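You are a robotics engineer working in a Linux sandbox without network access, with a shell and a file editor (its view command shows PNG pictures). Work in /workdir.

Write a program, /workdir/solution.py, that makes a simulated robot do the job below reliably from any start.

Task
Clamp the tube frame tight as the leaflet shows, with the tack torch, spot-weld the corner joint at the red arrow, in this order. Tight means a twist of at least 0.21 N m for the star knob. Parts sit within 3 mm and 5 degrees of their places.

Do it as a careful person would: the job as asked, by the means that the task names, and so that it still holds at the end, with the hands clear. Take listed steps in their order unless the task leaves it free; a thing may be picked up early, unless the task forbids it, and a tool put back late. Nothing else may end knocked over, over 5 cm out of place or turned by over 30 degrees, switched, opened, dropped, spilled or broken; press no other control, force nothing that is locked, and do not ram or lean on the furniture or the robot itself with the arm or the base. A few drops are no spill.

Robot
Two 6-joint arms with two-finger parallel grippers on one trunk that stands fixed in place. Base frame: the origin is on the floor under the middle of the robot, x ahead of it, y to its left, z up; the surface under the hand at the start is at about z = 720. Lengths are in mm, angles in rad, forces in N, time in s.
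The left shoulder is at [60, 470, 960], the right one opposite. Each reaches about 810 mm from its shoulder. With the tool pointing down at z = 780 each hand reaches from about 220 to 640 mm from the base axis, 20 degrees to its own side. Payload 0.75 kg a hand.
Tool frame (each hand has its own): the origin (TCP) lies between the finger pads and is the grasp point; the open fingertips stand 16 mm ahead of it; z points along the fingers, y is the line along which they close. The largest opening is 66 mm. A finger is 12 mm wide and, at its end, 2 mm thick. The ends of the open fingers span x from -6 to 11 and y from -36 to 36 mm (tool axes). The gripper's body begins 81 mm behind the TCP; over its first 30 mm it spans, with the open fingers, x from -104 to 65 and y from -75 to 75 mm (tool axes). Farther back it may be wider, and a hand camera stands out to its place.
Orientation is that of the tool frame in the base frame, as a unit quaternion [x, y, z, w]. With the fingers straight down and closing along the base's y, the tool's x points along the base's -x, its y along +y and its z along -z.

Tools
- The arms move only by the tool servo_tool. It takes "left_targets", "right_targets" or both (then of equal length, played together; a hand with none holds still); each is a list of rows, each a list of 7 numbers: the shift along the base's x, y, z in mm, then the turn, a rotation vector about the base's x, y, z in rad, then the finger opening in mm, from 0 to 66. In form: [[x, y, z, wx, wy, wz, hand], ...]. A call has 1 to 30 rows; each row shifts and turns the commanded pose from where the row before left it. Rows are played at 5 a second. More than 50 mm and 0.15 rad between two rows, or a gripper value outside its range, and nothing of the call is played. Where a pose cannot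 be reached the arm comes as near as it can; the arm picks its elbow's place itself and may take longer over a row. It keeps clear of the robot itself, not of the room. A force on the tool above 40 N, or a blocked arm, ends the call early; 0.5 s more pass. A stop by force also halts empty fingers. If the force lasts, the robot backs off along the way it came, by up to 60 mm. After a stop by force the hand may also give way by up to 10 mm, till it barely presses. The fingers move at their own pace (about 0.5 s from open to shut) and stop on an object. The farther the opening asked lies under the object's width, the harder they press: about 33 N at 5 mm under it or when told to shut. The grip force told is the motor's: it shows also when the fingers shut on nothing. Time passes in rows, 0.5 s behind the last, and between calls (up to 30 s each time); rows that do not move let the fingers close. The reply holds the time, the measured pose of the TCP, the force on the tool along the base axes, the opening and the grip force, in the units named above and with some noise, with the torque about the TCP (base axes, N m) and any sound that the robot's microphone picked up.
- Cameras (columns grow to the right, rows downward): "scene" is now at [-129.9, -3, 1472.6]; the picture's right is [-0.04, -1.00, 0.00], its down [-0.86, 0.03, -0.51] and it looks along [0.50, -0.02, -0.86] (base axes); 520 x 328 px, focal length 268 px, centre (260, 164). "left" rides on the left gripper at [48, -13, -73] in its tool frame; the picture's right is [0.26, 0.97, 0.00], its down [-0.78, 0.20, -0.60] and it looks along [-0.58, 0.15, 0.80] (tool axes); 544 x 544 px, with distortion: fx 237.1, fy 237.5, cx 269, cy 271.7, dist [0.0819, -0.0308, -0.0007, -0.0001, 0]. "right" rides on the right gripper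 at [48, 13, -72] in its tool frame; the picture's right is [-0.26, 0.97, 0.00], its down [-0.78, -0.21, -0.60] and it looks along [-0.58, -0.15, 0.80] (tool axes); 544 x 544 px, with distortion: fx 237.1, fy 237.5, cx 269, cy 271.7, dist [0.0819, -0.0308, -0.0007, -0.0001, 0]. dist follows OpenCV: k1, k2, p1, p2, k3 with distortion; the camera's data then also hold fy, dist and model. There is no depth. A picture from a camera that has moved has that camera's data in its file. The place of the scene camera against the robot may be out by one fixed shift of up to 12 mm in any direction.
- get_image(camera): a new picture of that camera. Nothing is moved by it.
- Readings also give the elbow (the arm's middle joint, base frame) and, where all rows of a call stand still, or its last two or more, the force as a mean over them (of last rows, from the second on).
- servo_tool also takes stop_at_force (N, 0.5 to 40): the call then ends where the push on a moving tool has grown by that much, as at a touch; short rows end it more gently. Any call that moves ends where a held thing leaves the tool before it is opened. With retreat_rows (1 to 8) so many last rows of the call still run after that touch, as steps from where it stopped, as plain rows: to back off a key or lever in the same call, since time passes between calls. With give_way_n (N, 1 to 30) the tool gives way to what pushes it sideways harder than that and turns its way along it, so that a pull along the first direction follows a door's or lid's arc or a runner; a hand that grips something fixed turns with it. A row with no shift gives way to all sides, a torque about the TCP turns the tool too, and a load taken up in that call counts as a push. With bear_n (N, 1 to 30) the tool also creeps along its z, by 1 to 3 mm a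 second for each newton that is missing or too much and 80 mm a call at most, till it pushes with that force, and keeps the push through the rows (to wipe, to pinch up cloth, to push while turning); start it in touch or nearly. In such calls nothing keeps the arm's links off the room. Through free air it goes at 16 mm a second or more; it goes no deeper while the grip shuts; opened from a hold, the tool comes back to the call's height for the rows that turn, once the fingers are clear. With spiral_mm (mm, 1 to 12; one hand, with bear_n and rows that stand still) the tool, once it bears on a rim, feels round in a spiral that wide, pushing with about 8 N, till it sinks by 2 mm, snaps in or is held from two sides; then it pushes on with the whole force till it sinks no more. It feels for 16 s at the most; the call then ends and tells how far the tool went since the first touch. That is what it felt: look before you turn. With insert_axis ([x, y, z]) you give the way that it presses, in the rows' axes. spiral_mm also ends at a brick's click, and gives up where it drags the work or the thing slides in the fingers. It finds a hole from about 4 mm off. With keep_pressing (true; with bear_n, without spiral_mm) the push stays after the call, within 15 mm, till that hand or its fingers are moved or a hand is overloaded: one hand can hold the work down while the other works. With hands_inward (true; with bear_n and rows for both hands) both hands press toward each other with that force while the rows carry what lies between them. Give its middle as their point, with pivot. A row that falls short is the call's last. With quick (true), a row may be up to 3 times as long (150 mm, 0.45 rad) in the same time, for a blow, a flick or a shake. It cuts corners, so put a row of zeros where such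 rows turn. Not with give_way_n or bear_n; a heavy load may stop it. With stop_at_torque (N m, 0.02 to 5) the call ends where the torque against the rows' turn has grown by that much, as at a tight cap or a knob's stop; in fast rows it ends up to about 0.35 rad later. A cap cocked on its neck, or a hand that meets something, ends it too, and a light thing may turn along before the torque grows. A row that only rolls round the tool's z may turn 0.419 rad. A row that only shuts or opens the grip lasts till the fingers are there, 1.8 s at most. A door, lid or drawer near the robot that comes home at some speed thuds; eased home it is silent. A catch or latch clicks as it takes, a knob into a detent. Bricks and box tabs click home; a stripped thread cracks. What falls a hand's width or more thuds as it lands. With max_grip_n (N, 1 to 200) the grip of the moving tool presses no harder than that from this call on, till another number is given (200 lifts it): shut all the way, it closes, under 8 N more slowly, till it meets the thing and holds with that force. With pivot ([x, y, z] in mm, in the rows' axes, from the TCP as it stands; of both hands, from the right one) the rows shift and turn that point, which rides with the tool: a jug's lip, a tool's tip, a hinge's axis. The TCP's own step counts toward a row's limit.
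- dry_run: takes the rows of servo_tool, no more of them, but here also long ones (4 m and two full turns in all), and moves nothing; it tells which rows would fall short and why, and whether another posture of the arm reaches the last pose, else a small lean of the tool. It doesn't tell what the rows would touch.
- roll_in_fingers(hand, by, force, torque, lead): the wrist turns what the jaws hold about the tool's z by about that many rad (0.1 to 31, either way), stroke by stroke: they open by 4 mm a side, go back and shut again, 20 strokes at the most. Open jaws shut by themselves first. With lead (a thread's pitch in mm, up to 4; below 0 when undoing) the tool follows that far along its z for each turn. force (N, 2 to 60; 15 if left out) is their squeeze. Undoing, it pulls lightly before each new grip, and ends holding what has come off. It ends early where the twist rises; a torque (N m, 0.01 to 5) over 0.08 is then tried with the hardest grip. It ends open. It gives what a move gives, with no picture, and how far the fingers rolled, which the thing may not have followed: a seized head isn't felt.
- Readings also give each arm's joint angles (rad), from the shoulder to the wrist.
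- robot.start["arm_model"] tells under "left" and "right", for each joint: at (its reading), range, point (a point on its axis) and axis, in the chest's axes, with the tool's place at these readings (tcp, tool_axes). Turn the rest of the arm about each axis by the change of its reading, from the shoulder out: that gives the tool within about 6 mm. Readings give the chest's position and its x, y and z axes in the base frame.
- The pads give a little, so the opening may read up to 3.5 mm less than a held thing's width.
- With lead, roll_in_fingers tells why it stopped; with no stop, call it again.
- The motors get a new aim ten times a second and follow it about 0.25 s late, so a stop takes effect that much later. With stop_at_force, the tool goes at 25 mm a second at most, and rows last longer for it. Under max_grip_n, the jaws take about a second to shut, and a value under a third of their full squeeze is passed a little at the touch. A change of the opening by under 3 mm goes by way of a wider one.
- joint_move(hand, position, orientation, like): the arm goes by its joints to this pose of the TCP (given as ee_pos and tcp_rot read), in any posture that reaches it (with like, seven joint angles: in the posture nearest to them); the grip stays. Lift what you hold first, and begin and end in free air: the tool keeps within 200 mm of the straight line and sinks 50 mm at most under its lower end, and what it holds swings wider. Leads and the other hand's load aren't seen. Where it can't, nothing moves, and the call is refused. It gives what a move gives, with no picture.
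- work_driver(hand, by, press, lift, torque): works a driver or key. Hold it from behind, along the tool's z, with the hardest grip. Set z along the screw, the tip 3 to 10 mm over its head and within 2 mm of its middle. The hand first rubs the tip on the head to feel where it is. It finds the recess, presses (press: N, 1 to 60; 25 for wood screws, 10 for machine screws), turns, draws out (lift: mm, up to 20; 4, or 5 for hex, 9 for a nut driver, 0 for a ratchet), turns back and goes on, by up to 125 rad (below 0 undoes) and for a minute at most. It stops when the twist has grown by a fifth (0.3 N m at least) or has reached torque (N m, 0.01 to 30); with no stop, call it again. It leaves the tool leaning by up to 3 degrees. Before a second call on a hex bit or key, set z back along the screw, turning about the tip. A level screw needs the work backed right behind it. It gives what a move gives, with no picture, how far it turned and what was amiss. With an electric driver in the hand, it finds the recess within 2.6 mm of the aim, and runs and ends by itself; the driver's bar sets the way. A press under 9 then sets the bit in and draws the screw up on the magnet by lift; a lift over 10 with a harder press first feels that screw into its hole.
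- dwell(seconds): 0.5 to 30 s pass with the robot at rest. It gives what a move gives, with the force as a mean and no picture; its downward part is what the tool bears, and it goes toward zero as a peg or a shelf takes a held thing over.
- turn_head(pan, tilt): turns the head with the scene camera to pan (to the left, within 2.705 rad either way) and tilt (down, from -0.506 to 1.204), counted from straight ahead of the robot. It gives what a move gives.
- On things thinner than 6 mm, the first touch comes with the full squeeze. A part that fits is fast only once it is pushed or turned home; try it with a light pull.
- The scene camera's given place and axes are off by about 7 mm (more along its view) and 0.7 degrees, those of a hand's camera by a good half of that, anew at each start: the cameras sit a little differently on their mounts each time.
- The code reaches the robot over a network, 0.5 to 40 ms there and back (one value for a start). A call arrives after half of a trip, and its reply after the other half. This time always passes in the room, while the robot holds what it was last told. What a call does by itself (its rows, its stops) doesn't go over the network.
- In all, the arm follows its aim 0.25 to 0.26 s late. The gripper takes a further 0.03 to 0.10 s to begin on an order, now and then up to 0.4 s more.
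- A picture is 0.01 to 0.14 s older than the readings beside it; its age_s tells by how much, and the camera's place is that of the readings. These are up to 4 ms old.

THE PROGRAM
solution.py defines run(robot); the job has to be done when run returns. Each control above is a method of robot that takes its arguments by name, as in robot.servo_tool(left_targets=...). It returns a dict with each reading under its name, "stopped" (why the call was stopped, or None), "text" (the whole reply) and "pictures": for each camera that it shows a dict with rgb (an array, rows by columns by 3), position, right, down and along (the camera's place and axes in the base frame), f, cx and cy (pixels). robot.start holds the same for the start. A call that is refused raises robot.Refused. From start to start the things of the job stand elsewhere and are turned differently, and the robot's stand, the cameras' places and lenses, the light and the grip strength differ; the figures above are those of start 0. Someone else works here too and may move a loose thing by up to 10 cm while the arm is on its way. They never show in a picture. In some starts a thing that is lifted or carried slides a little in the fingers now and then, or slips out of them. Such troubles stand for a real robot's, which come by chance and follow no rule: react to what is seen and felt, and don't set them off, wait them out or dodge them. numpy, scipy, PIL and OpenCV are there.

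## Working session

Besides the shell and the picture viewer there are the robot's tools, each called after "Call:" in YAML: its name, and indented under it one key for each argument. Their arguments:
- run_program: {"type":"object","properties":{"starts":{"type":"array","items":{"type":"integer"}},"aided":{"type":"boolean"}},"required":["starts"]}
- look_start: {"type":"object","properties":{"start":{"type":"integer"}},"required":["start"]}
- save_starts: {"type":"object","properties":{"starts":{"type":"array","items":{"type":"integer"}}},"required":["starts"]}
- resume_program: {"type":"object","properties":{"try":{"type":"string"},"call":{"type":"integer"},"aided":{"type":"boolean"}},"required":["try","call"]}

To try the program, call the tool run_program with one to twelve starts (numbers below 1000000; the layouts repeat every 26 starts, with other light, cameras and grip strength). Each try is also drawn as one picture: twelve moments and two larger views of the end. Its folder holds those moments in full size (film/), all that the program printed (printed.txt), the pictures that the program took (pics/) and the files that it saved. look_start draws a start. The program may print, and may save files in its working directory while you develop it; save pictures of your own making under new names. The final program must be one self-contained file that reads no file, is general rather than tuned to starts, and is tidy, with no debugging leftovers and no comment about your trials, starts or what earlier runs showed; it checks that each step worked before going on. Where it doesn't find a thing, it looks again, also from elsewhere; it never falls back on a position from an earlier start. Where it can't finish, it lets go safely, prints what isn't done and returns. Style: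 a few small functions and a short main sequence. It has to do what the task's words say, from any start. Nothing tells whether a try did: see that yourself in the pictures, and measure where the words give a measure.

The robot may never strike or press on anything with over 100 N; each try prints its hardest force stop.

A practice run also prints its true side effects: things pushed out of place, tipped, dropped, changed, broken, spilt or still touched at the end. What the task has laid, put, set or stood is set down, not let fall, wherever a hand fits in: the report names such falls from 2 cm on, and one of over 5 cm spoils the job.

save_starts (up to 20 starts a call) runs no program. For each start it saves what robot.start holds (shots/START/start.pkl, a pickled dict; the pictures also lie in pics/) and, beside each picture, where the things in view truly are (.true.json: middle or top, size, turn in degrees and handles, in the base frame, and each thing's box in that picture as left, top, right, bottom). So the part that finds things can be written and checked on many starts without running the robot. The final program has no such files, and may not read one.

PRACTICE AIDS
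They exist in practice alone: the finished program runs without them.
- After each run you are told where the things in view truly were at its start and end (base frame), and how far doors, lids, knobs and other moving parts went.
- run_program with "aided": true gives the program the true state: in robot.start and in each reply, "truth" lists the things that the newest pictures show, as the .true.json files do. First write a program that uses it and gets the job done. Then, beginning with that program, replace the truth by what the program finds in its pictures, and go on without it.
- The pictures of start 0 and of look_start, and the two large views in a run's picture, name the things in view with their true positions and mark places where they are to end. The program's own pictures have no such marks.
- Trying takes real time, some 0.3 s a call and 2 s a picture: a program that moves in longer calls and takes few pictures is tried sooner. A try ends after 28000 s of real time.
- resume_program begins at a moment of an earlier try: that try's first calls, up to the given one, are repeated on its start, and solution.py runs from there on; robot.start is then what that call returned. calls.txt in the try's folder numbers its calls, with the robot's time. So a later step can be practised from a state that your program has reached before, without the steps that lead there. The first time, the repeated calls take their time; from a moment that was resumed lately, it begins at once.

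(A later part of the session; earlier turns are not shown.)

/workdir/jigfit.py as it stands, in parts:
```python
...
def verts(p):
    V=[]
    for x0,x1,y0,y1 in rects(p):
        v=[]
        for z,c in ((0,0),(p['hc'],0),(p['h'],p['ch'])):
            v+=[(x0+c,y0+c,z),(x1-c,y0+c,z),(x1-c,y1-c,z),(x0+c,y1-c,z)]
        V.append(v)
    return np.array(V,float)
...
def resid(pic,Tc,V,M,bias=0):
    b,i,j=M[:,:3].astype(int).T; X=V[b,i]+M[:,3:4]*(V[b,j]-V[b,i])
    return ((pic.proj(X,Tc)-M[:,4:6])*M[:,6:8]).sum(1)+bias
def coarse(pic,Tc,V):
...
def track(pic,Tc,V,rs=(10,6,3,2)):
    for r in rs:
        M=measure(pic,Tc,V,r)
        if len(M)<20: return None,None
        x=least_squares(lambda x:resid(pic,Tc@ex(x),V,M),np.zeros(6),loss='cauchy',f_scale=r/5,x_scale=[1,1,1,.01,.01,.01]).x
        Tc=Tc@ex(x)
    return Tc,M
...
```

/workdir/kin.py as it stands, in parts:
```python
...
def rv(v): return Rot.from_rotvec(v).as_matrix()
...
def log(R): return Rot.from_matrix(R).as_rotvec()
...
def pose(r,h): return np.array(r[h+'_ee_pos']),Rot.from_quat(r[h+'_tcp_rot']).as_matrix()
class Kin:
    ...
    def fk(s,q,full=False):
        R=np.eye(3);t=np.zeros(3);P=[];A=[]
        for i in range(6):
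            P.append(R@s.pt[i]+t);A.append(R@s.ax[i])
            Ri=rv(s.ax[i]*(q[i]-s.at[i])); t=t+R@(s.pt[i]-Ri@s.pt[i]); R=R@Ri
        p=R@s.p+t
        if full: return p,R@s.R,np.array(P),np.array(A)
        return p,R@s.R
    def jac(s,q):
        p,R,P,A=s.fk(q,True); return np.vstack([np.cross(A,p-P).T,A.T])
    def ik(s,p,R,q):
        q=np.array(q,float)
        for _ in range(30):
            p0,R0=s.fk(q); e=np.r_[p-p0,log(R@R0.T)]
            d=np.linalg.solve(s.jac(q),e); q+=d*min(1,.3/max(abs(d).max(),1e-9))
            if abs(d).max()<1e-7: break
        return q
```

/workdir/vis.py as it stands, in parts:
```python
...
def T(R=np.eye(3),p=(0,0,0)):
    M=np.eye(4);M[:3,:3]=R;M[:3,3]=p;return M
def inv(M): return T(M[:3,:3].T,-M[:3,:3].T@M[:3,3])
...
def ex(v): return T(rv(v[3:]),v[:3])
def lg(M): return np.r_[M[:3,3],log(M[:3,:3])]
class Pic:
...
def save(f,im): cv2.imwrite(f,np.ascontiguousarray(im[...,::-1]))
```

```bash
cd /workdir; cat > tmp/cal1.py <<'EOF'
import sys; sys.path.insert(0,'/workdir')
from jigfit import *
import jigfit
p=dict(a0=45.35,a1=79.6,m=24.6,c0=39.65,c1=60.35,c2=139.65,o0=100.35,o1=113.45,oy0=60.4,oy1=119.6,e0=160.35,e1=173.5,ex0=60.3,ex1=99.5,h=7.6,hc=5.5,ch=2.2)
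V=verts(p); J=T(p=[465,-60,732])
run=sys.argv[1]
L=pickle.load(open(f'runs/{run}/log.pkl','rb')); D=[]; last=None
for k,(h,pc,R,r,im,tag) in enumerate(L):
    if im is None: continue
    pic=Pic(im['pictures'][h]); T0=inv(J)@pic.T
    Tc,M=track(pic,coarse(pic,T0,V),V)
    if Tc is None: print(k,'none'); continue
    e=resid(pic,Tc,V,M); Tr=inv(J)@T(pose(r,h)[1],pose(r,h)[0]); Tt=Tc@inv(T0)@Tr
    print(k,h[0],tag,len(M),'%.2f'%np.median(abs(e)),Tt[:3,3]-Tr[:3,3],np.degrees(log(Tc[:3,:3]@T0[:3,:3].T)),np.degrees(log(T0[:3,:3].T@Tc[:3,:3])))
    if np.median(abs(e))<.35 and len(M)>60: D.append([k,h,pic,Tc,M])
pickle.dump(D,open(f'tmp/views_{run}.pkl','wb'))
EOF
export OMP_NUM_THREADS=1; python3 tmp/cal1.py 006_start26 > tmp/o26.txt & python3 tmp/cal1.py 006_start0 > tmp/o0.txt; wait; cut -c1-75 tmp/o0.txt | paste - <(cut -c1-75 tmp/o26.txt) | awk 'NR%2==0'
```

```text
2 r cal 266 0.16 [ 1.52 -4.59 -3.18] [ 0.29 -1.23 -2.19] [ 0.54 -1.6   1.89	2 r cal 235 0.17 [-2.35  2.11 -0.09] [ 0.33 -0.96 -1.65] [ 0.35 -1.3   1.39
4 r cal 443 0.26 [-6.12 -2.85 -3.6 ] [-0.64 -0.9  -2.35] [-0.01 -1.68  1.98	4 r cal 441 0.18 [0.68 4.14 0.15] [-0.42 -0.69 -1.86] [-0.06 -1.26  1.59]
6 r cal 302 0.23 [-4.77 -3.57 -4.68] [-0.32 -0.64 -2.37] [ 0.13 -1.58  1.9 	6 r cal 283 0.16 [0.32 4.41 0.68] [-0.28 -0.4  -1.94] [ 0.17 -1.19  1.61]
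8 r cal 355 0.22 [-3.35 -3.15 -5.9 ] [-0.26  0.05 -2.46] [ 0.25 -1.56  1.9 	8 r cal 337 0.16 [-0.88  3.5   1.23] [-0.2   0.05 -1.93] [ 0.19 -1.2   1.51
10 none	10 none
12 r cal 467 0.25 [ 2.93 -3.3  -4.41] [ 0.04 -0.73 -2.32] [ 0.72 -1.32  1.9	12 r cal 439 0.14 [-2.3   1.24  0.74] [-0.03 -0.54 -1.83] [ 0.58 -0.97  1.5
14 r cal 371 0.18 [-2.82 -4.43 -5.39] [-0.74 -0.39 -2.33] [ 0.41 -1.59  1.8	14 r cal 299 0.13 [-0.94  2.71  1.33] [-0.59 -0.2  -1.84] [ 0.29 -1.16  1.5
16 r cal 343 0.17 [ 2.63 -4.82 -1.72] [ 0.38 -1.38 -2.1 ] [ 0.54 -1.53  1.9	16 r cal 320 0.15 [-1.95  2.06  0.65] [ 0.16 -0.98 -1.67] [ 0.45 -1.04  1.5
18 r cal 253 0.22 [-7.56  1.4  -4.47] [-0.47 -0.18 -2.48] [-0.34 -1.4   2.0	18 r cal 93 0.10 [58.01  3.29  1.04] [-0.5   0.15 -1.97] [ 0.05 -1.13  1.69
20 r cal 323 0.26 [-5.29  6.03 -4.62] [-0.87 -0.37 -2.35] [-0.37 -0.97  2.3	20 r cal 294 0.16 [ 3.57  1.4  -1.24] [-0.78 -0.26 -1.9 ] [-0.3  -0.88  1.8
22 r cal 333 0.14 [-6.92  2.34 -4.57] [-0.48 -0.71 -2.43] [-0.26 -1.17  2.2	22 r cal 251 0.15 [ 3.26  3.13 -0.32] [-0.46 -0.49 -1.95] [-0.11 -1.01  1.8
24 r cal 284 0.15 [-3.74 -2.15 -5.86] [ 0.39  0.06 -2.24] [ 0.02 -1.37  1.8	24 r cal 257 0.14 [-0.57  3.73  1.45] [ 0.41  0.16 -1.67] [-0.05 -0.93  1.4
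26 r cal 266 0.14 [-2.84 -3.87 -4.97] [-0.44 -0.31 -2.36] [ 0.42 -1.53  1.8	26 r cal 230 0.16 [-0.68  3.08  1.24] [-0.21 -0.11 -1.84] [ 0.18 -1.09  1.4
28 r cal 291 0.17 [-6.9   0.72 -3.82] [-0.55 -0.41 -2.37] [-0.18 -1.37  2.0	28 r cal 332 0.18 [ 2.14  3.31 -0.09] [-0.41 -0.45 -1.87] [-0.26 -1.1   1.6
30 r cal 365 0.27 [-0.42 -3.95 -5.23] [-0.1  -0.43 -2.4 ] [ 0.64 -1.54  1.7	30 r cal 306 0.14 [-2.66  2.41  1.06] [-0.09 -0.31 -1.91] [ 0.52 -1.2   1.4
108 l cal 39 0.81 [160.66 164.58  49.64] [-33.72  27.59   0.78] [  6.64 -34	108 l cal 37 0.09 [15.4  -3.39 -7.6 ] [  8.27 -16.22  -1.76] [-9.27 10.45 1
110 l cal 306 0.18 [ 4.49  5.26 -0.29] [ 4.38 -1.94 -3.26] [-2.24  1.43  5.	110 l cal 306 0.25 [ 4.7   8.93 -1.95] [ 4.61 -2.41 -3.26] [-2.73  1.53  5.
112 l cal 196 0.14 [-0.74  6.57 -4.32] [ 3.84 -1.75 -4.39] [ 3.32 -0.42  5.	112 l cal 210 0.15 [ 2.72  8.12 -6.44] [ 3.31 -2.03 -4.3 ] [ 2.76 -0.56  5.
114 l cal 330 0.18 [-0.85  6.89 -3.21] [ 4.14 -1.47 -3.73] [ 3.95 -2.75  3.	114 l cal 331 0.19 [ 3.1   5.14 -4.38] [ 3.7  -1.64 -3.73] [ 3.55 -2.6   3.
116 l cal 34 0.21 [ 109.72 -297.85   35.43] [31.5  29.02 -2.95] [ 20.91 -34	116 none
118 l cal 349 0.22 [2.02 5.18 0.66] [ 4.54 -1.71 -2.59] [2.48 1.04 4.8 ]	118 l cal 353 0.31 [ 4.57  6.29 -0.86] [ 4.36 -2.46 -2.46] [1.89 1.46 5.04]
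120 l cal 186 0.12 [3.36 5.12 4.26] [ 4.51 -0.73 -3.05] [ 3.35 -3.99  1.73]	120 l cal 193 0.18 [6.18 1.31 2.94] [ 4.26 -0.34 -3.08] [ 2.9  -4.06  1.68]
122 l cal 311 0.10 [ 1.73  5.69 -2.04] [ 4.51 -2.29 -3.  ] [2.27 0.36 5.41]	122 l cal 339 0.13 [ 5.68  6.91 -3.36] [ 4.27 -2.73 -2.98] [1.83 0.47 5.56]
124 l cal 380 0.14 [3.72 4.52 0.02] [ 4.62 -2.96 -3.15] [-1.64 -0.41  6.1 ]	124 l cal 386 0.13 [ 5.23  7.34 -2.08] [ 4.79 -3.41 -3.03] [-2.07 -0.3   6.
126 l cal 198 0.15 [7.01 5.46 0.31] [ 4.53 -2.13 -2.66] [-4.92 -1.78  2.19]	126 l cal 197 0.15 [ 4.    7.34 -1.33] [ 5.11 -2.11 -2.69] [-5.44 -1.63  2.
128 l cal 163 0.16 [-3.24  4.97 -2.66] [ 3.72 -0.95 -4.21] [ 3.84 -1.7   3.	128 l cal 168 0.15 [ 1.2   5.27 -5.2 ] [ 3.23 -1.19 -4.16] [ 3.32 -1.71  3.
130 l cal 305 0.20 [1.52 5.01 1.29] [ 4.71 -0.89 -3.11] [ 2.35 -4.78  2.08]	130 l cal 281 0.18 [3.83 0.63 0.66] [ 4.41 -0.64 -3.28] [ 1.99 -4.69  2.16]
132 l cal 252 0.21 [3.36 5.96 1.52] [ 4.54 -0.87 -3.37] [ 3.08 -4.28  2.23]	132 l cal 254 0.26 [5.89 2.33 0.89] [ 4.21 -0.73 -3.55] [ 2.73 -4.22  2.36]
134 l cal 328 0.17 [4.67 5.15 4.42] [ 4.05 -0.85 -2.7 ] [ 4.43 -0.03  2.17]	134 l cal 335 0.23 [8.44 4.6  2.16] [ 3.68 -1.09 -2.75] [4.08 0.13 2.39]
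136 l cal 244 0.18 [3.88 4.24 2.68] [ 4.37 -1.07 -3.22] [0.72 1.88 5.16]	136 l cal 62 0.14 [ -1.58   5.63 -18.16] [-8.84 -5.96 -4.69] [-9.37 -6.9   
```

```bash
cd /workdir; cat > tmp/cal2.py <<'EOF'
import sys; sys.path.insert(0,'/workdir')
from jigfit import *
np.set_printoptions(precision=2,suppress=True,linewidth=220)
s=pickle.load(open(f'shots/0/start.pkl','rb'))
J=T(p=[465,-60,732])
def mount(h):
    sg=1 if h=='left' else -1
    r=np.array([sg*.2564,.9666,0]); a=np.array([-.5769,sg*.153,.8024])
    return T(Rot.from_matrix(np.array([r,np.cross(a,r),a]).T).as_matrix(),[48,-sg*13,-72])
def grav(K,q):
    p,R,P,A=K.fk(q,True)
    ms=[(.8,(P[1]+P[2])/2,2),(.7,(P[2]+P[4])/2,3),(1.,P[4]+R[:,2]*95-R[:,0]*10,6)]
    tau=np.zeros(6)
    for m,c,n in ms:
        for j in range(n): tau[j]+=A[j]@np.cross((c-P[j])/1000,[0,0,-9.81*m])
    return tau
if __name__=='__main__':
  for run in ('006_start0','006_start26'):
    L=pickle.load(open(f'runs/{run}/log.pkl','rb')); D=pickle.load(open(f'tmp/views_{run}.pkl','rb'))
    for H in ('right','left'):
        K=Kin(s['arm_model'][H]); obs=[]
        for k,h,pic,Tc,M in D:
            if h!=H or len(M)<120: continue
            r=L[k][3]; q=np.array(r[h+'_joint angles'])[[0,1,3,4,5,6]]
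            Tr=pic.T@inv(mount(h)); q=K.ik(Tr[:3,3],Tr[:3,:3],q)
            obs.append((q,J@Tc,grav(K,q),K.ik(L[k][1],L[k][2],q)-q,k))
        print(run,H,len(obs))
        for name in ('off','off+comp','off+comp+sign','off+comp+dir'):
            def f(x):
                o=[]
                for q,Tc,g,e,k in obs:
                    qq=q+x[6:12]/1000
                    if 'comp' in name: qq=qq+x[12:18]/1000*g
                    if 'sign' in name: qq=qq+x[18:24]/1000*np.tanh(g/.1)
                    if 'dir' in name: qq=qq+x[18:24]/1000*np.tanh((e-np.mean([b[3] for b in obs],0))/.003)
                    p,R=K.fk(qq); d=lg(inv(Tc)@T(R,p)@mount(H)@ex(x[:6]*[1,1,1,.001,.001,.001])); o.append(d*[1,1,1,200,200,200])
                return np.r_[np.ravel(o),x*.005]
            sol=least_squares(f,np.zeros(24),loss='soft_l1'); e=sol.fun[:-24].reshape(-1,6)
            print(' ',name,'rms',np.sqrt((e**2).mean(0)),'\n     ',sol.x[:6],sol.x[6:12].round(),sol.x[12:18].round(1),sol.x[18:].round(1))
EOF
python3 tmp/cal2.py
```

```text
006_start0 right 29
  off rms [0.44 0.65 0.59 0.51 0.37 0.24] 
      [ 3.26 -6.63  1.57  3.29 -8.96 23.15] [ 5. -3.  5. -6. -8. 24.] [0. 0. 0. 0. 0. 0.] [0. 0. 0. 0. 0. 0.]
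  off+comp rms [0.4  0.59 0.5  0.55 0.35 0.23] 
      [ 3.24 -6.74  1.83  3.63 -8.72 23.18] [ 4. -5. -6. -5. -8. 24.] [-0.   0.1  3.3  5.3  1.  14.6] [0. 0. 0. 0. 0. 0.]
  off+comp+sign rms [0.4  0.59 0.5  0.55 0.35 0.22] 
      [ 3.24 -6.74  1.83  3.63 -8.7  23.15] [ 4. -2. -3. -5. -8. 24.] [-0.   0.1  3.3  4.   0.7 -0.4] [ 0.  -2.2 -3.1  0.3  0.1  1.8]
  off+comp+dir rms [0.41 0.6  0.44 0.53 0.34 0.21] 
      [ 3.23 -6.7   1.73  3.67 -8.86 23.09] [ 5. -7. -5. -5. -8. 24.] [ 0.   0.4  3.   4.3 -0.4 16.6] [-0.1 -0.5 -0.1 -0.1 -0.3  0.5]
006_start0 left 28
  off rms [1.48 1.69 0.75 0.42 0.7  0.5 ] 
      [-0.27  3.59 -5.17 -2.68 -5.89 13.87] [ 11.  30. -36. -67.  49. -15.] [0. 0. 0. 0. 0. 0.] [0. 0. 0. 0. 0. 0.]
  off+comp rms [1.39 1.46 0.72 0.52 0.69 0.46] 
      [-0.32  3.94 -5.77 -1.96 -5.98 13.98] [ 10.  45. -39. -67.  47. -15.] [ -0.   -1.7   1.  -14.5   0.6  70.5] [0. 0. 0. 0. 0. 0.]
  off+comp+sign rms [1.39 1.45 0.69 0.52 0.68 0.48] 
      [-0.35  3.92 -5.75 -1.8  -6.12 13.87] [ 10.  23. -20. -67.  47. -15.] [ -0.   -1.7   1.1 -22.    4.7  -0.4] [  0.   22.7 -19.7   1.9  -1.    9. ]
  off+comp+dir rms [1.4  1.33 0.71 0.52 0.7  0.46] 
      [-0.46  3.94 -5.52 -1.55 -6.01 14.11] [ 10.  46. -31. -67.  48. -15.] [  0.   -1.8  -1.2 -15.7   2.   16.8] [-0.7  0.2 -1.1 -0.9 -0.8 -1.7]
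006_start26 right 28
  off rms [0.49 0.37 0.27 0.32 0.32 0.14] 
      [ 2.15  2.91 -0.09  2.42 -6.27 18.37] [ 3.  2. -1. -5. -5. 19.] [0. 0. 0. 0. 0. 0.] [0. 0. 0. 0. 0. 0.]
  off+comp rms [0.49 0.36 0.28 0.31 0.33 0.13] 
      [ 2.15  2.92 -0.13  2.39 -6.25 18.32] [ 3.  1.  2. -5. -5. 19.] [-0.   0.  -0.7 -0.4 -0.  12.5] [0. 0. 0. 0. 0. 0.]
  off+comp+sign rms [0.49 0.36 0.28 0.31 0.33 0.13] 
      [ 2.15  2.92 -0.13  2.39 -6.25 18.32] [ 3. -0.  1. -5. -5. 19.] [ 0.   0.  -0.7 -0.6  0.5 -0.9] [ 0.   1.5  0.8  0.1 -0.1  1.6]
  off+comp+dir rms [0.48 0.36 0.27 0.32 0.33 0.14] 
      [ 2.19  2.91 -0.08  2.27 -6.1  18.43] [ 3.  1.  2. -5. -5. 19.] [-0.   0.  -0.7 -0.3  0.5  9.5] [-0.2  0.1  0.2  0.1  0.3  0.2]
006_start26 left 27
  off rms [1.58 1.68 0.95 0.59 0.59 0.52] 
      [  3.55   2.97  -4.32 -11.07  -2.96  15.43] [ 11.  32. -37. -68.  48. -14.] [0. 0. 0. 0. 0. 0.] [0. 0. 0. 0. 0. 0.]
  off+comp rms [1.48 1.42 0.88 0.62 0.59 0.43] 
      [  3.53   3.35  -5.09 -10.1   -2.91  15.75] [ 11.  49. -39. -69.  47. -14.] [  0.   -1.7   0.6 -19.1  -3.   63.8] [0. 0. 0. 0. 0. 0.]
  off+comp+sign rms [1.49 1.42 0.86 0.59 0.58 0.44] 
      [ 3.49  3.32 -5.05 -9.98 -3.17 15.49] [ 11.  24. -20. -69.  46. -14.] [  0.   -1.7   0.7 -26.7   8.8   0.1] [  0.   24.3 -19.6   2.   -2.9   7.9]
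  off+comp+dir rms [1.48 1.35 0.89 0.63 0.58 0.45] 
      [  3.44   3.4   -5.07 -10.71  -3.5   15.09] [ 11.  51. -32. -69.  46. -14.] [  0.   -2.   -1.3 -18.5  -1.4  65.4] [ 0.3  0.3 -0.7  1.   0.1  0.5]
```

```bash
cd /workdir; cat > tmp/cal3.py <<'EOF'
import sys; sys.path.insert(0,'/workdir');sys.path.insert(0,'/workdir/tmp')
from cal2 import *
def fkg(K,q,g):
    M=np.eye(4)
    for i in range(6):
        R=rv(K.ax[i]*(q[i]-K.at[i])); C=T(p=K.pt[i])
        M=M@C@ex(g[i]*[1,1,1,.001,.001,.001])@T(R)@inv(C)
    return M@T(K.R,K.p)
for run in ('006_start0','006_start26'):
    L=pickle.load(open(f'runs/{run}/log.pkl','rb')); D=pickle.load(open(f'tmp/views_{run}.pkl','rb'))
    for H in ('right','left'):
        K0=Kin(s['arm_model'][H]); K=Kin(s['arm_model'][H]); K.p,K.R,K.pt,K.ax=K0.fk(np.zeros(6),True); K.at=np.zeros(6); obs=[]
        for k,h,pic,Tc,M in D:
            if h!=H or len(M)<120: continue
            r=L[k][3]; q=np.array(r[h+'_joint angles'])[[0,1,3,4,5,6]]
            Tr=pic.T@inv(mount(h)); q=K.ik(Tr[:3,3],Tr[:3,:3],q)
            obs.append((q,J@Tc,grav(K,q),k))
        print(run,H,len(obs))
        for name in ('base','gain','len','shift','all'):
            def f(x):
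                o=[]; G=np.zeros((6,6))
                if name=='base': G[0]=x[12:18]
                if name=='len': G[2,2]=x[12];G[4,2]=x[13]
                if name=='shift': G[0,:3]=x[12:15]
                if name=='all': G=x[12:48].reshape(6,6)
                for q,Tc,g,k in obs:
                    qq=q+x[6:12]/1000
                    if name=='gain': qq=qq+x[12:18]/1000*q
                    d=lg(inv(Tc)@fkg(K,qq,G)@mount(H)@ex(x[:6]*[1,1,1,.001,.001,.001])); o.append(d*[1,1,1,200,200,200])
                return np.r_[np.ravel(o),x[:6]*[.1,.1,.1,.07,.07,.07],x[6:12]*.005,x[12:]*.02]
            n=48 if name=='all' else 18
            sol=least_squares(f,np.zeros(n),loss='soft_l1'); e=sol.fun[:-n].reshape(-1,6)
            print(' ',name,'rms',np.sqrt((e**2).mean(0)),sol.x[:6].round(1),sol.x[6:12].round(),sol.x[12:].round(1) if n<20 else '')
EOF
python3 tmp/cal3.py
```

```text
006_start0 right 29
  base rms [0.37 0.55 0.57 0.47 0.31 0.18] [ 1.8 -6.3  1.   4.   5.1  3.8] [ 2. 12. -2. -6. -5. 46.] [-1.6  0.5 -0.6  7.9 -7.9  0.1]
  gain rms [0.41 0.56 0.53 0.52 0.35 0.23] [ 1.9 -6.8  1.7  3.9  5.2  3.8] [ 3. -2. 12. -5. -2. 48.] [ 2.4 -2.3 -4.6 -2.8 -4.5 -0.3]
  len rms [0.41 0.61 0.54 0.51 0.35 0.22] [ 1.9 -6.4  1.1  3.6  5.3  3.9] [ 4.  1.  0. -5. -7. 48.] [-0.5 -0.9  0.   0.   0.   0. ]
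  shift rms [0.37 0.57 0.61 0.5  0.34 0.2 ] [ 1.8 -6.3  1.   3.4  5.   3.7] [ 2.  0. -1. -6. -4. 46.] [-1.8  0.1 -1.   0.   0.   0. ]
  all rms [0.38 0.48 0.36 0.45 0.3  0.19] [ 1.7 -3.8 -2.5  3.7  5.3  3.9] [-1.  5.  5. -4. -5. 43.] 
006_start0 left 28
  base rms [0.48 0.4  0.39 0.22 0.38 0.29] [-1.5  2.4 -4.2 -2.9  1.7  1.6] [ 16.   9.   8. -58.  35. -25.] [  8.8  -2.8  -1.1   0.3 -12.8  -1. ]
  gain rms [0.94 1.17 0.6  0.55 0.81 0.67] [-1.2  4.5 -7.3 -3.   2.8  2.4] [ 22.  35. -51. -67.  39. -30.] [-14.2   0.   10.9   9.3   5.8  -1.3]
  len rms [0.86 1.16 0.79 0.37 0.49 0.27] [-1.1  1.6 -2.3 -3.4  2.6  2.3] [ 11.   8.  -3. -67.  40. -28.] [3.2 3.4 0.  0.  0.  0. ]
  shift rms [0.66 0.73 0.54 0.44 0.52 0.3 ] [-1.5  2.4 -4.3 -3.7  2.7  2.4] [ 16.   2.   6. -67.  37. -23.] [ 7.2 -3.4 -1.3  0.   0.   0. ]
  all rms [0.46 0.36 0.32 0.25 0.3  0.22] [-1.6 -0.3 -0.5 -2.8  1.6  1.6] [ 11.   8.  11. -52.  28. -25.] 
006_start26 right 28
  base rms [0.46 0.34 0.25 0.25 0.31 0.14] [ 1.2  2.9 -0.3  2.9  4.7  3.5] [ 2.  9.  1. -5. -5. 36.] [ 0.4  1.  -0.8  6.1 -7.3  0.1]
  gain rms [0.48 0.35 0.29 0.31 0.32 0.13] [ 1.3  2.9 -0.1  2.3  4.8  3.5] [ 2.  1. -4. -5. -7. 37.] [ 0.3  1.7  2.   0.5  1.4 -0.2]
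  len rms [0.49 0.34 0.27 0.32 0.33 0.14] [1.3 2.8 0.  2.4 4.7 3.5] [ 3.  0.  1. -5. -6. 37.] [0.2 0.3 0.  0.  0.  0. ]
  shift rms [0.46 0.35 0.26 0.31 0.33 0.14] [ 1.2  2.9 -0.3  2.3  4.6  3.4] [ 2. -1.  1. -5. -5. 36.] [ 0.1  0.7 -0.9  0.   0.   0. ]
  all rms [0.43 0.31 0.23 0.25 0.31 0.13] [1.1 1.8 1.2 2.7 4.7 3.5] [ 3.  4.  4. -4. -4. 34.] 
006_start26 left 27
  base rms [0.55 0.54 0.38 0.39 0.44 0.27] [  2.3   1.6  -3.6 -10.7   4.6   3.2] [ 16.  11.   8. -59.  37. -25.] [  9.1  -3.5  -2.9  -2.5 -15.2  -1.1]
  gain rms [1.   1.12 0.69 0.63 0.73 0.69] [  2.5   3.9  -7.1 -11.5   5.7   4. ] [ 26.  38. -55. -69.  34. -30.] [-17.6   1.2  12.8  12.5   8.5  -1.7]
  len rms [0.99 1.17 0.92 0.58 0.42 0.31] [  2.8   0.5  -1.  -11.7   5.6   3.8] [ 12.   9.  -3. -69.  39. -28.] [3.4 3.6 0.  0.  0.  0. ]
  shift rms [0.74 0.71 0.6  0.65 0.49 0.33] [  2.3   1.6  -3.6 -11.9   5.7   4. ] [ 17.   1.   6. -68.  39. -23.] [ 7.4 -4.1 -2.9  0.   0.   0. ]
  all rms [0.51 0.4  0.36 0.38 0.37 0.24] [  2.1  -0.5  -0.6 -10.7   4.4   3.1] [ 13.   8.  12. -51.  30. -25.] 
```

```bash
cd /workdir; cat > tmp/fr2.py <<'EOF'
import sys; sys.path.insert(0,'/workdir');sys.path.insert(0,'/workdir/tmp')
from cal2 import *
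for run in ('006_start0','006_start26'):
    L=pickle.load(open(f'runs/{run}/log.pkl','rb'))
    for H in ('right','left'):
        K=Kin(s['arm_model'][H]); obs=[]; prev=None
        for h,p,R,r,im,tag in L:
            if h!=H: continue
            if tag=='cal' and prev is not None:
                q=np.array(r[h+'_joint angles'])[[0,1,3,4,5,6]]; qc=K.ik(p,R,q)
                path=[qc]
                for u in np.linspace(0,1,11)[1:]: path.append(K.ik(p+(prev[0]-p)*u,rv(log(prev[1]@R.T)*u)@R,path[-1]))
                path=np.array(path); d=np.zeros(6)
                for j in range(6):
                    for k in range(1,11):
                        dd=path[:k+1,j]-qc[j]
                        if dd.max()>.002 and dd.min()<-.002: break
                        if abs(dd[-1])>(.09 if j in(1,2) else .04): d[j]=-np.sign(dd[-1]); break
                obs.append((qc-q,d,grav(K,q),np.linalg.inv(K.jac(q))))
            prev=(p,R)
        def f(x,raw=False):
            o=[]
            for e,d,g,Ji in obs:
                m=x[:6]*g+d*(x[6:12]+x[12:18]*abs(g))
                o.append((1000*e+Ji@(x[18:24]*[1000,1000,1000,1,1,1])-m)*(d!=0))
            return np.array(o) if raw else np.r_[np.ravel(o),x[12:18]*[1,.05,.05,1,1,1],x[:6]*[1,.05,.05,.1,.1,1]]
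        sol=least_squares(f,np.zeros(24),loss='soft_l1'); e=f(sol.x,True); x=sol.x
        print(run,H,'sag',x[:6],'b',x[6:12],'b/load',x[12:18],'off',x[18:],'\n   rms',np.sqrt((e**2).sum(0)/(e!=0).sum(0)),'g',np.mean([o[2] for o in obs],0),np.std([o[2] for o in obs],0))
EOF
python3 tmp/fr2.py
python3 -c "
import sys; sys.path.insert(0,'/workdir')
from vis import *
import pickle
L=pickle.load(open('runs/006_start26/log.pkl','rb'))
out=[]
for H in ('right','left'):
  row=[]
  for g in (66,20,0):
    ims=[im['pictures'][h]['rgb'] for h,p,R,r,im,tag in L if h==H and tag=='cal' and abs(r[h+'_grip_width']-g)<4]
    print([r[h+'_grip_width'] for h,p,R,r,im,tag in L if h==H and tag=='cal' and abs(r[h+'_grip_width']-g)<4][:3],end=' ')
    row.append((255*(np.mean(ims,0)/255)**.6).astype(np.uint8))
  out.append(np.hstack(row))
save('tmp/a.png',np.vstack(out))
"
```

```text
006_start0 right sag [  0.    -5.12   3.83   4.41 -18.18   0.03] b [  2.84  28.66 134.37   1.52   8.36   2.54] b/load [ -0.    -0.56 -35.81  -0.12  -0.17  -0.01] off [-4.31 -4.69 11.1   5.97 17.15 -4.61] 
   rms [ 4.56  8.53 14.69  9.01 17.47  7.9 ] g [ 0.    8.1   3.63 -0.01 -0.07  0.  ] [0.   0.88 0.24 0.17 0.14 0.01]
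006_start0 left sag [ 0.   -0.94 -2.01 24.71 49.6  -0.07] b [  0.08 -33.97 -73.11   5.89  10.46   3.69] b/load [ 0.    5.83 21.27 -0.21 -0.36  0.02] off [ 2.05  1.22  1.2  -2.02 19.36  0.17] 
   rms [ 6.6  10.33 18.25  9.54 22.54  9.99] g [ 0.    8.72  3.9  -0.06  0.1   0.  ] [0.   0.65 0.15 0.17 0.15 0.01]
006_start26 right sag [ 0.   -4.15  5.09  9.99 -7.68  0.06] b [ 3.   -5.85 67.63  2.9   7.02  2.57] b/load [  0.     2.93 -18.44  -0.06  -0.33   0.01] off [-5.69 -4.45  3.64 -2.72 23.02 -5.8 ] 
   rms [ 3.01  8.48 12.85  8.21 14.02  6.8 ] g [ 0.    8.1   3.62 -0.01 -0.07  0.  ] [0.   0.89 0.24 0.17 0.14 0.01]
006_start26 left sag [ 0.    0.11 -4.34 13.81 35.69 -0.09] b [  0.91 -17.71 -45.92   4.77  10.14   3.5 ] b/load [ 0.    4.05 15.6  -0.48 -0.21  0.02] off [ 1.84  0.88 -1.09 -4.43 25.52 -0.06] 
   rms [ 6.68 11.51 22.92 12.63 26.77 12.03] g [ 0.    8.71  3.9  -0.06  0.1   0.  ] [0.   0.65 0.15 0.17 0.15 0.01]
[66.0, 66.0, 66.0] [20.0, 20.0, 20.0] [0.0, 0.0, 0.0] [66.0, 66.0, 66.0] [20.0, 20.0, 20.0] [0.0, 0.0, 0.0] 
```

View /workdir/tmp/a.png

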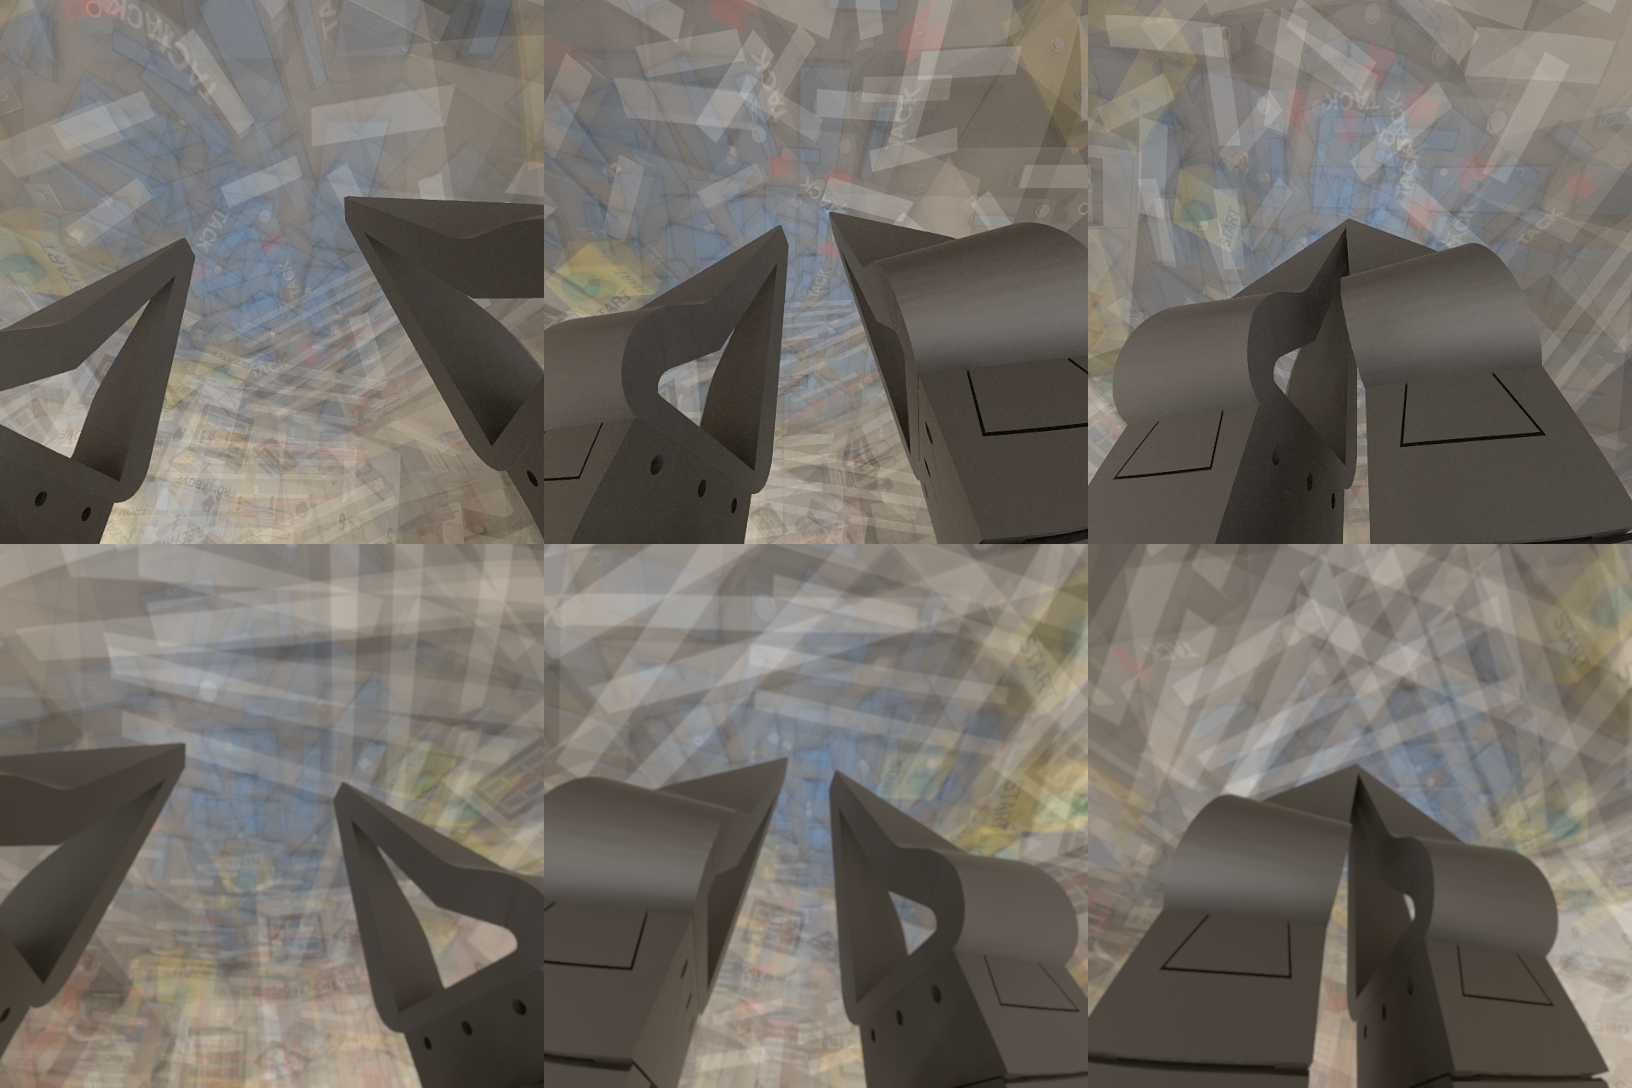

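```bash
cd /workdir; ls; cat > tmp/fr3.py <<'EOF'
import sys; sys.path.insert(0,'/workdir');sys.path.insert(0,'/workdir/tmp')
from cal2 import *
L=pickle.load(open(f'runs/006_start26/log.pkl','rb'))
for H in ('right',):
    K=Kin(s['arm_model'][H]); prev=None
    for h,p,R,r,im,tag in L:
        if h!=H or tag!='cal': continue
        q=np.array(r[h+'_joint angles'])[[0,1,3,4,5,6]]; qc=K.ik(p,R,q)
        if prev is not None: print('dq',*['%5.0f'%v for v in (qc-prev)*1000],' err',*['%4.0f'%v for v in (qc-q)*1000],' q',q)
        prev=qc
EOF
python3 tmp/fr3.py
```

```text
__pycache__
jigfit.py
kin.py
mont.py
pics
runs
shots
solution.py
start0
tmp
vis.py
dq   273  -151   491  -813  -221  -527  err    5  -30   15  -26  -27   21  q [ 0.85  0.43  1.8  -0.47  1.04 -1.45]
dq  -355    14  -127   950   -52  -218  err    3  -10    2   -5  -27    3  q [ 0.5   0.42  1.69  0.46  0.99 -1.65]
dq   299   475  -832  -531   808  1140  err    7    4  -15  -17    1    3  q [ 0.79  0.88  0.87 -0.06  1.76 -0.51]
dq    63  -160   353   -67  -743  -436  err    4  -39    6  -21  -24   10  q [ 0.86  0.76  1.21 -0.12  1.05 -0.95]
dq    -5   -66  -162    23   577   278  err    1  -33  -15  -16   -2    4  q [ 0.86  0.69  1.06 -0.1   1.6  -0.67]
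dq  -268    80  -129  -240   -88  -608  err    0  -11   20  -17  -38    6  q [ 0.59  0.75  0.9  -0.34  1.55 -1.28]
dq   123   123  -113   393  -107   157  err    6   -7   10  -12  -33    8  q [ 0.71  0.87  0.8   0.05  1.44 -1.12]
dq  -243  -148   376  -102  -199  -400  err    2  -42   11  -17  -30   -1  q [ 0.47  0.76  1.17 -0.05  1.24 -1.51]
dq   424  -174   344  -302   245  1308  err    6  -22   -1  -15   -1   12  q [ 0.89  0.56  1.53 -0.35  1.45 -0.22]
dq  -100   -11  -193   216    67  -926  err    4  -14    7  -14  -23    1  q [ 0.79  0.54  1.33 -0.14  1.54 -1.13]
dq     4   -58    68   -56  -411  -902  err   -2  -46   26   -8  -47    5  q [ 0.8   0.52  1.38 -0.2   1.15 -2.04]
dq   -96   -26   195  -253  -216  -138  err   -2  -37   19  -18  -42   14  q [ 0.7   0.48  1.58 -0.44  0.93 -2.19]
dq    12   174  -287   511   463   815  err    1   -2    3  -10  -25   10  q [ 0.71  0.62  1.31  0.06  1.38 -1.37]
dq   -84    33  -162  -483  -172  -655  err   -1  -11   14  -14  -36    7  q [ 0.63  0.66  1.14 -0.42  1.22 -2.02]
dq   232   135    46   -77   103   336  err    5   -0    8  -18  -24   19  q [ 0.86  0.79  1.19 -0.49  1.31 -1.7 ]
dq  -151  -327   294   416   299   879  err    2  -32    5  -10   -9    9  q [ 0.71  0.49  1.48 -0.08  1.59 -0.81]
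dq  -141    77  -153   264   -99   684  err    1   12  -18  -10   -6   11  q [ 0.57  0.53  1.35  0.18  1.49 -0.12]
dq   231  -173   267  -168  -173  -185  err    7  -24    1  -19   -9    2  q [ 0.79  0.39  1.6   0.02  1.32 -0.3 ]
dq  -125   316  -452   384   306  1278  err   -4   18  -29    9   10   -1  q [0.68 0.66 1.18 0.38 1.61 0.98]
dq   128     9   164  -234  -343   453  err   -3   18  -20    9   10   -8  q [0.81 0.67 1.33 0.14 1.26 1.44]
dq  -106   298  -633   -71   597 -1028  err   -1   26  -51   -6   28   -5  q [0.7  0.96 0.73 0.09 1.84 0.41]
dq    50  -585   839   159  -639 -1297  err    5  -31    8  -11  -23    2  q [ 0.74  0.43  1.51  0.25  1.26 -0.89]
dq  -129  -130   412  -393  -507   122  err    7  -19    1  -36  -20   36  q [ 0.61  0.29  1.93 -0.12  0.75 -0.81]
dq   338   568 -1104   102   838   995  err    4   16  -35   -5   17   10  q [ 0.95  0.83  0.86 -0.05  1.55  0.22]
dq  -298  -319   694    -6  -473 -1487  err    5  -34    8  -16  -27   10  q [ 0.65  0.56  1.51 -0.04  1.12 -1.27]
dq  -161  -214   300   101   -46  -460  err    1  -31   16   -7  -33    4  q [ 0.5   0.34  1.81  0.05  1.08 -1.72]
dq   321   317  -428    86   375  1843  err    8   14  -23   -6    9   10  q [0.81 0.61 1.42 0.13 1.41 0.11]
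dq    -3  -167   178    63  -392  -513  err    5  -27   -4  -11   -8   10  q [ 0.81  0.48  1.58  0.2   1.04 -0.4 ]
dq  -140   223  -547  -282   240 -1308  err    1  -12   21  -15  -38    8  q [ 0.67  0.69  1.   -0.08  1.31 -1.71]
```

```bash
cd /workdir; sed -i 's/obs.append((qc-q,d,grav(K,q),np.linalg.inv(K.jac(q))))/B=np.eye(6); B[3:,3:]=R; obs.append((qc-q,d,grav(K,q),np.linalg.inv(K.jac(q))@B))/' tmp/fr2.py; python3 tmp/fr2.py; sed -i 's/x\[12:18\]\*\[1,.05,.05,1,1,1\],x\[:6\]\*\[1,.05,.05,.1,.1,1\]/x[12:18]*[1,.05,10,1,1,1],x[:6]*[1,.05,.05,.1,.1,1]/' tmp/fr2.py;  python3 tmp/fr2.py
cat > tmp/fing.py <<'EOF'
import sys; sys.path.insert(0,'/workdir');sys.path.insert(0,'/workdir/tmp')
from cal2 import *
L=pickle.load(open('runs/006_start26/log.pkl','rb'))
out=[]
for g in (66,40,20):
    ims=[im['pictures'][h]['rgb'] for h,p,R,r,im,tag in L if h=='right' and tag=='cal' and abs(r[h+'_grip_width']-g)<4]
    a=(255*(np.median(ims,0)/255)**.6).astype(np.uint8)[180:]
    a=cv2.resize(a,None,fx=1.5,fy=1.5,interpolation=cv2.INTER_CUBIC)
    for x in range(0,544,50): cv2.putText(a,str(x),(int(x*1.5),10),0,.35,(255,255,0)); a[::6,int(x*1.5)]=(255,255,0)
    for y in range(200,544,50): cv2.putText(a,str(y),(0,int((y-180)*1.5)),0,.35,(255,255,0)); a[int((y-180)*1.5),::6]=(255,255,0)
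    out.append(a)
save('tmp/a.png',np.vstack([np.hstack(out[:2]),np.hstack([out[2],out[2]*0])]))
EOF
python3 tmp/fing.py
```

```text
006_start0 right sag [ 0.   -2.81 -1.91 -5.65 -9.94 -0.01] b [ 1.93 18.56 32.52  2.37  4.7   3.24] b/load [ 0.    0.38 -6.85 -0.09  0.34 -0.  ] off [  0.06  -0.38   7.95 -14.3  -14.98   1.02] 
   rms [2.85 4.07 7.98 2.51 5.43 3.55] g [ 0.    8.1   3.63 -0.01 -0.07  0.  ] [0.   0.88 0.24 0.17 0.14 0.01]
006_start0 left sag [ 0.   -3.07 -1.01 -8.74 -0.96  0.  ] b [  1.42   4.35 -55.51   1.41   3.79   3.4 ] b/load [ 0.    1.91 16.27  0.14  1.39  0.01] off [  0.27   0.42  10.88  18.77 -15.2    0.34] 
   rms [2.26 6.22 7.8  2.8  5.5  3.36] g [ 0.    8.72  3.9  -0.06  0.1   0.  ] [0.   0.65 0.15 0.17 0.15 0.01]
006_start26 right sag [ 0.   -3.49 -0.4  -3.62 -9.46  0.02] b [2.13 9.31 3.5  3.38 2.31 4.01] b/load [ 0.    1.23  0.38 -0.02 -0.18  0.02] off [ -1.63  -0.65   6.87 -12.88 -11.94   1.07] 
   rms [1.47 1.84 3.22 2.   3.67 3.27] g [ 0.    8.1   3.62 -0.01 -0.07  0.  ] [0.   0.89 0.24 0.17 0.14 0.01]
006_start26 left sag [  0.    -3.74   0.18  -6.22 -11.81  -0.02] b [  2.35   1.67 -22.5    1.94   3.61   2.65] b/load [-0.    2.26  8.07  0.08  0.3   0.03] off [  0.03   1.37  13.36  19.98 -19.86  -0.55] 
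   rms [1.22 4.27 6.72 2.88 3.77 2.69] g [ 0.    8.71  3.9  -0.06  0.1   0.  ] [0.   0.65 0.15 0.17 0.15 0.01]
006_start0 right sag [  0.    -2.89  -1.72  -5.18 -10.66  -0.02] b [ 1.96 19.34  7.83  2.34  4.63  3.33] b/load [-0.    0.29 -0.01 -0.09  0.34 -0.  ] off [ -0.03  -0.39   8.15 -14.1  -15.07   0.92] 
   rms [2.82 4.04 8.05 2.49 5.42 3.56] g [ 0.    8.1   3.63 -0.01 -0.07  0.  ] [0.   0.88 0.24 0.17 0.14 0.01]
006_start0 left sag [ 0.   -3.14 -1.03 -8.59 -0.62  0.  ] b [1.59 4.09 8.24 1.44 3.86 3.4 ] b/load [0.   1.93 0.01 0.13 1.32 0.  ] off [  0.1    0.42  11.02  18.72 -15.17   0.6 ] 
   rms [2.21 6.19 7.65 2.78 5.51 3.33] g [ 0.    8.72  3.9  -0.06  0.1   0.  ] [0.   0.65 0.15 0.17 0.15 0.01]
006_start26 right sag [ 0.   -3.5  -0.41 -3.61 -9.44  0.02] b [2.13 9.34 4.8  3.38 2.3  4.01] b/load [ 0.    1.23  0.   -0.02 -0.18  0.02] off [ -1.64  -0.66   6.88 -12.87 -11.93   1.07] 
   rms [1.47 1.84 3.21 2.   3.67 3.27] g [ 0.    8.1   3.62 -0.01 -0.07  0.  ] [0.   0.89 0.24 0.17 0.14 0.01]
006_start26 left sag [  0.    -3.82   0.31  -6.05 -11.18  -0.02] b [2.37 2.34 8.73 1.94 3.52 2.64] b/load [-0.    2.18  0.01  0.07  0.32  0.03] off [ -0.09   1.45  13.54  19.98 -19.82  -0.45] 
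   rms [1.19 4.27 6.54 2.89 3.81 2.69] g [ 0.    8.71  3.9  -0.06  0.1   0.  ] [0.   0.65 0.15 0.17 0.15 0.01]
```

```bash
cd /workdir; python3 -c "
from kin import *
import pickle
np.set_printoptions(precision=2,suppress=True,linewidth=200)
for h in ('left','right'):
    A=[]
    for i in range(26):
        s=pickle.load(open(f'shots/{i}/start.pkl','rb')); K=Kin(s['arm_model'][h]); p,R,P,_=K.fk(np.zeros(6),True); A.append(np.r_[p,P[1],P[2],P[4],log(R)*1000])
    print(np.mean(A,0),np.std(A,0))
    B=[]
    for run in ('006_start0','006_start26'):
      for hh,p,R,r,im,tag in pickle.load(open(f'runs/{run}/log.pkl','rb')):
        if hh==h and im:
            c=im['pictures'][h]; pm,Rm=pose(r,h); Rc=Rot.from_matrix(np.array([c['right'],c['down'],c['along']]).T).as_matrix()
            B.append(np.r_[Rm.T@(c['position']-pm),log(Rm.T@Rc)*1000])
    print(np.median(B,0),np.std(B,0))
print(im.keys(), im['text'], im['taken'])
"
mkdir -p src; cat > src/a_geometry.py <<'EOF'
"""Builds the tube frame in its jig, clamps it and tacks the marked corner.

Lengths are in mm. The world frame is the jig's: its origin is the middle of the
plate's top, x points away from the robot, y to the left and z up. Each arm is
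calibrated against the jig's blue blocks through its own hand camera.
"""
import itertools

import cv2
import numpy as np
from scipy.optimize import least_squares
from scipy.spatial.transform import Rotation

TABLE = -12.0
DEG = np.pi / 180
DOWN = np.diag([-1.0, 1.0, -1.0, 1.0])


class Failed(Exception):
    """A step that could not be done."""


# ---------------------------------------------------------------- poses

def shift(x=0.0, y=0.0, z=0.0):
    pose = np.eye(4)
    pose[:3, 3] = x, y, z
    return pose


def twist(v):
    """Pose of a shift v[:3] and a rotation vector v[3:]; also of a stack of them."""
    v = np.array(v, float)
    pose = np.zeros(v.shape[:-1] + (4, 4))
    pose[..., :3, :3] = Rotation.from_rotvec(v[..., 3:]).as_matrix()
    pose[..., :3, 3] = v[..., :3]
    pose[..., 3, 3] = 1
    return pose


def untwist(pose):
    return np.r_[pose[:3, 3], Rotation.from_matrix(pose[:3, :3]).as_rotvec()]


def turn(axis, angle):
    pose, i, j = np.eye(4), (axis + 1) % 3, (axis + 2) % 3
    pose[i, i] = pose[j, j] = np.cos(angle)
    pose[j, i], pose[i, j] = np.sin(angle), -np.sin(angle)
    return pose


def rx(angle):
    return turn(0, angle)


def ry(angle):
    return turn(1, angle)


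def rz(angle):
    return turn(2, angle)


def flat(x, y, z, yaw=0.0):
    return shift(x, y, z) @ rz(yaw)


def apply(pose, points):
    """Points carried by a pose; a stack of poses gives a stack of point sets."""
    moved = np.asarray(points, float) @ np.swapaxes(pose[..., :3, :3], -1, -2)
    return moved + (pose[:3, 3] if pose.ndim == 2 else pose[:, None, :3, 3])


def yaw_of(pose):
    return np.arctan2(pose[1, 0], pose[0, 0])


def wrap(angle, period=2 * np.pi):
    return (angle + period / 2) % period - period / 2


def grid(*axes):
    return np.stack(np.meshgrid(*axes, indexing="ij"), -1).reshape(-1, len(axes)).astype(float)


inv, norm = np.linalg.inv, np.linalg.norm
EOF
```

```text
[ 119.46  470.01 1759.75   60.    470.    960.    119.55  470.01 1260.    119.54  470.   1559.99   -0.01   -0.82   -0.78] [0.07 0.03 0.07 0.   0.   0.   0.03 0.04 0.02 0.03 0.03 0.05 0.06 0.08 0.11]
[  48.32  -13.06  -71.81 -543.88 -418.54 1264.81] [0.4  0.27 0.19 0.96 0.95 0.91]
[ 119.45 -470.   1759.76   60.   -470.    960.    119.54 -470.   1260.    119.54 -469.99 1560.02   -0.01   -0.82    0.79] [0.06 0.04 0.07 0.   0.   0.   0.04 0.03 0.03 0.06 0.02 0.05 0.06 0.13 0.11]
[  49.03   12.92  -71.68 -447.81 -582.63 1759.94] [0.65 0.84 0.28 0.97 0.86 0.84]Traceback (most recent call last):
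  File "<string>", line 17, in <module>
    print(im.keys(), im['text'], im['taken'])
          ^^^^^^^
AttributeError: 'NoneType' object has no attribute 'keys'
```

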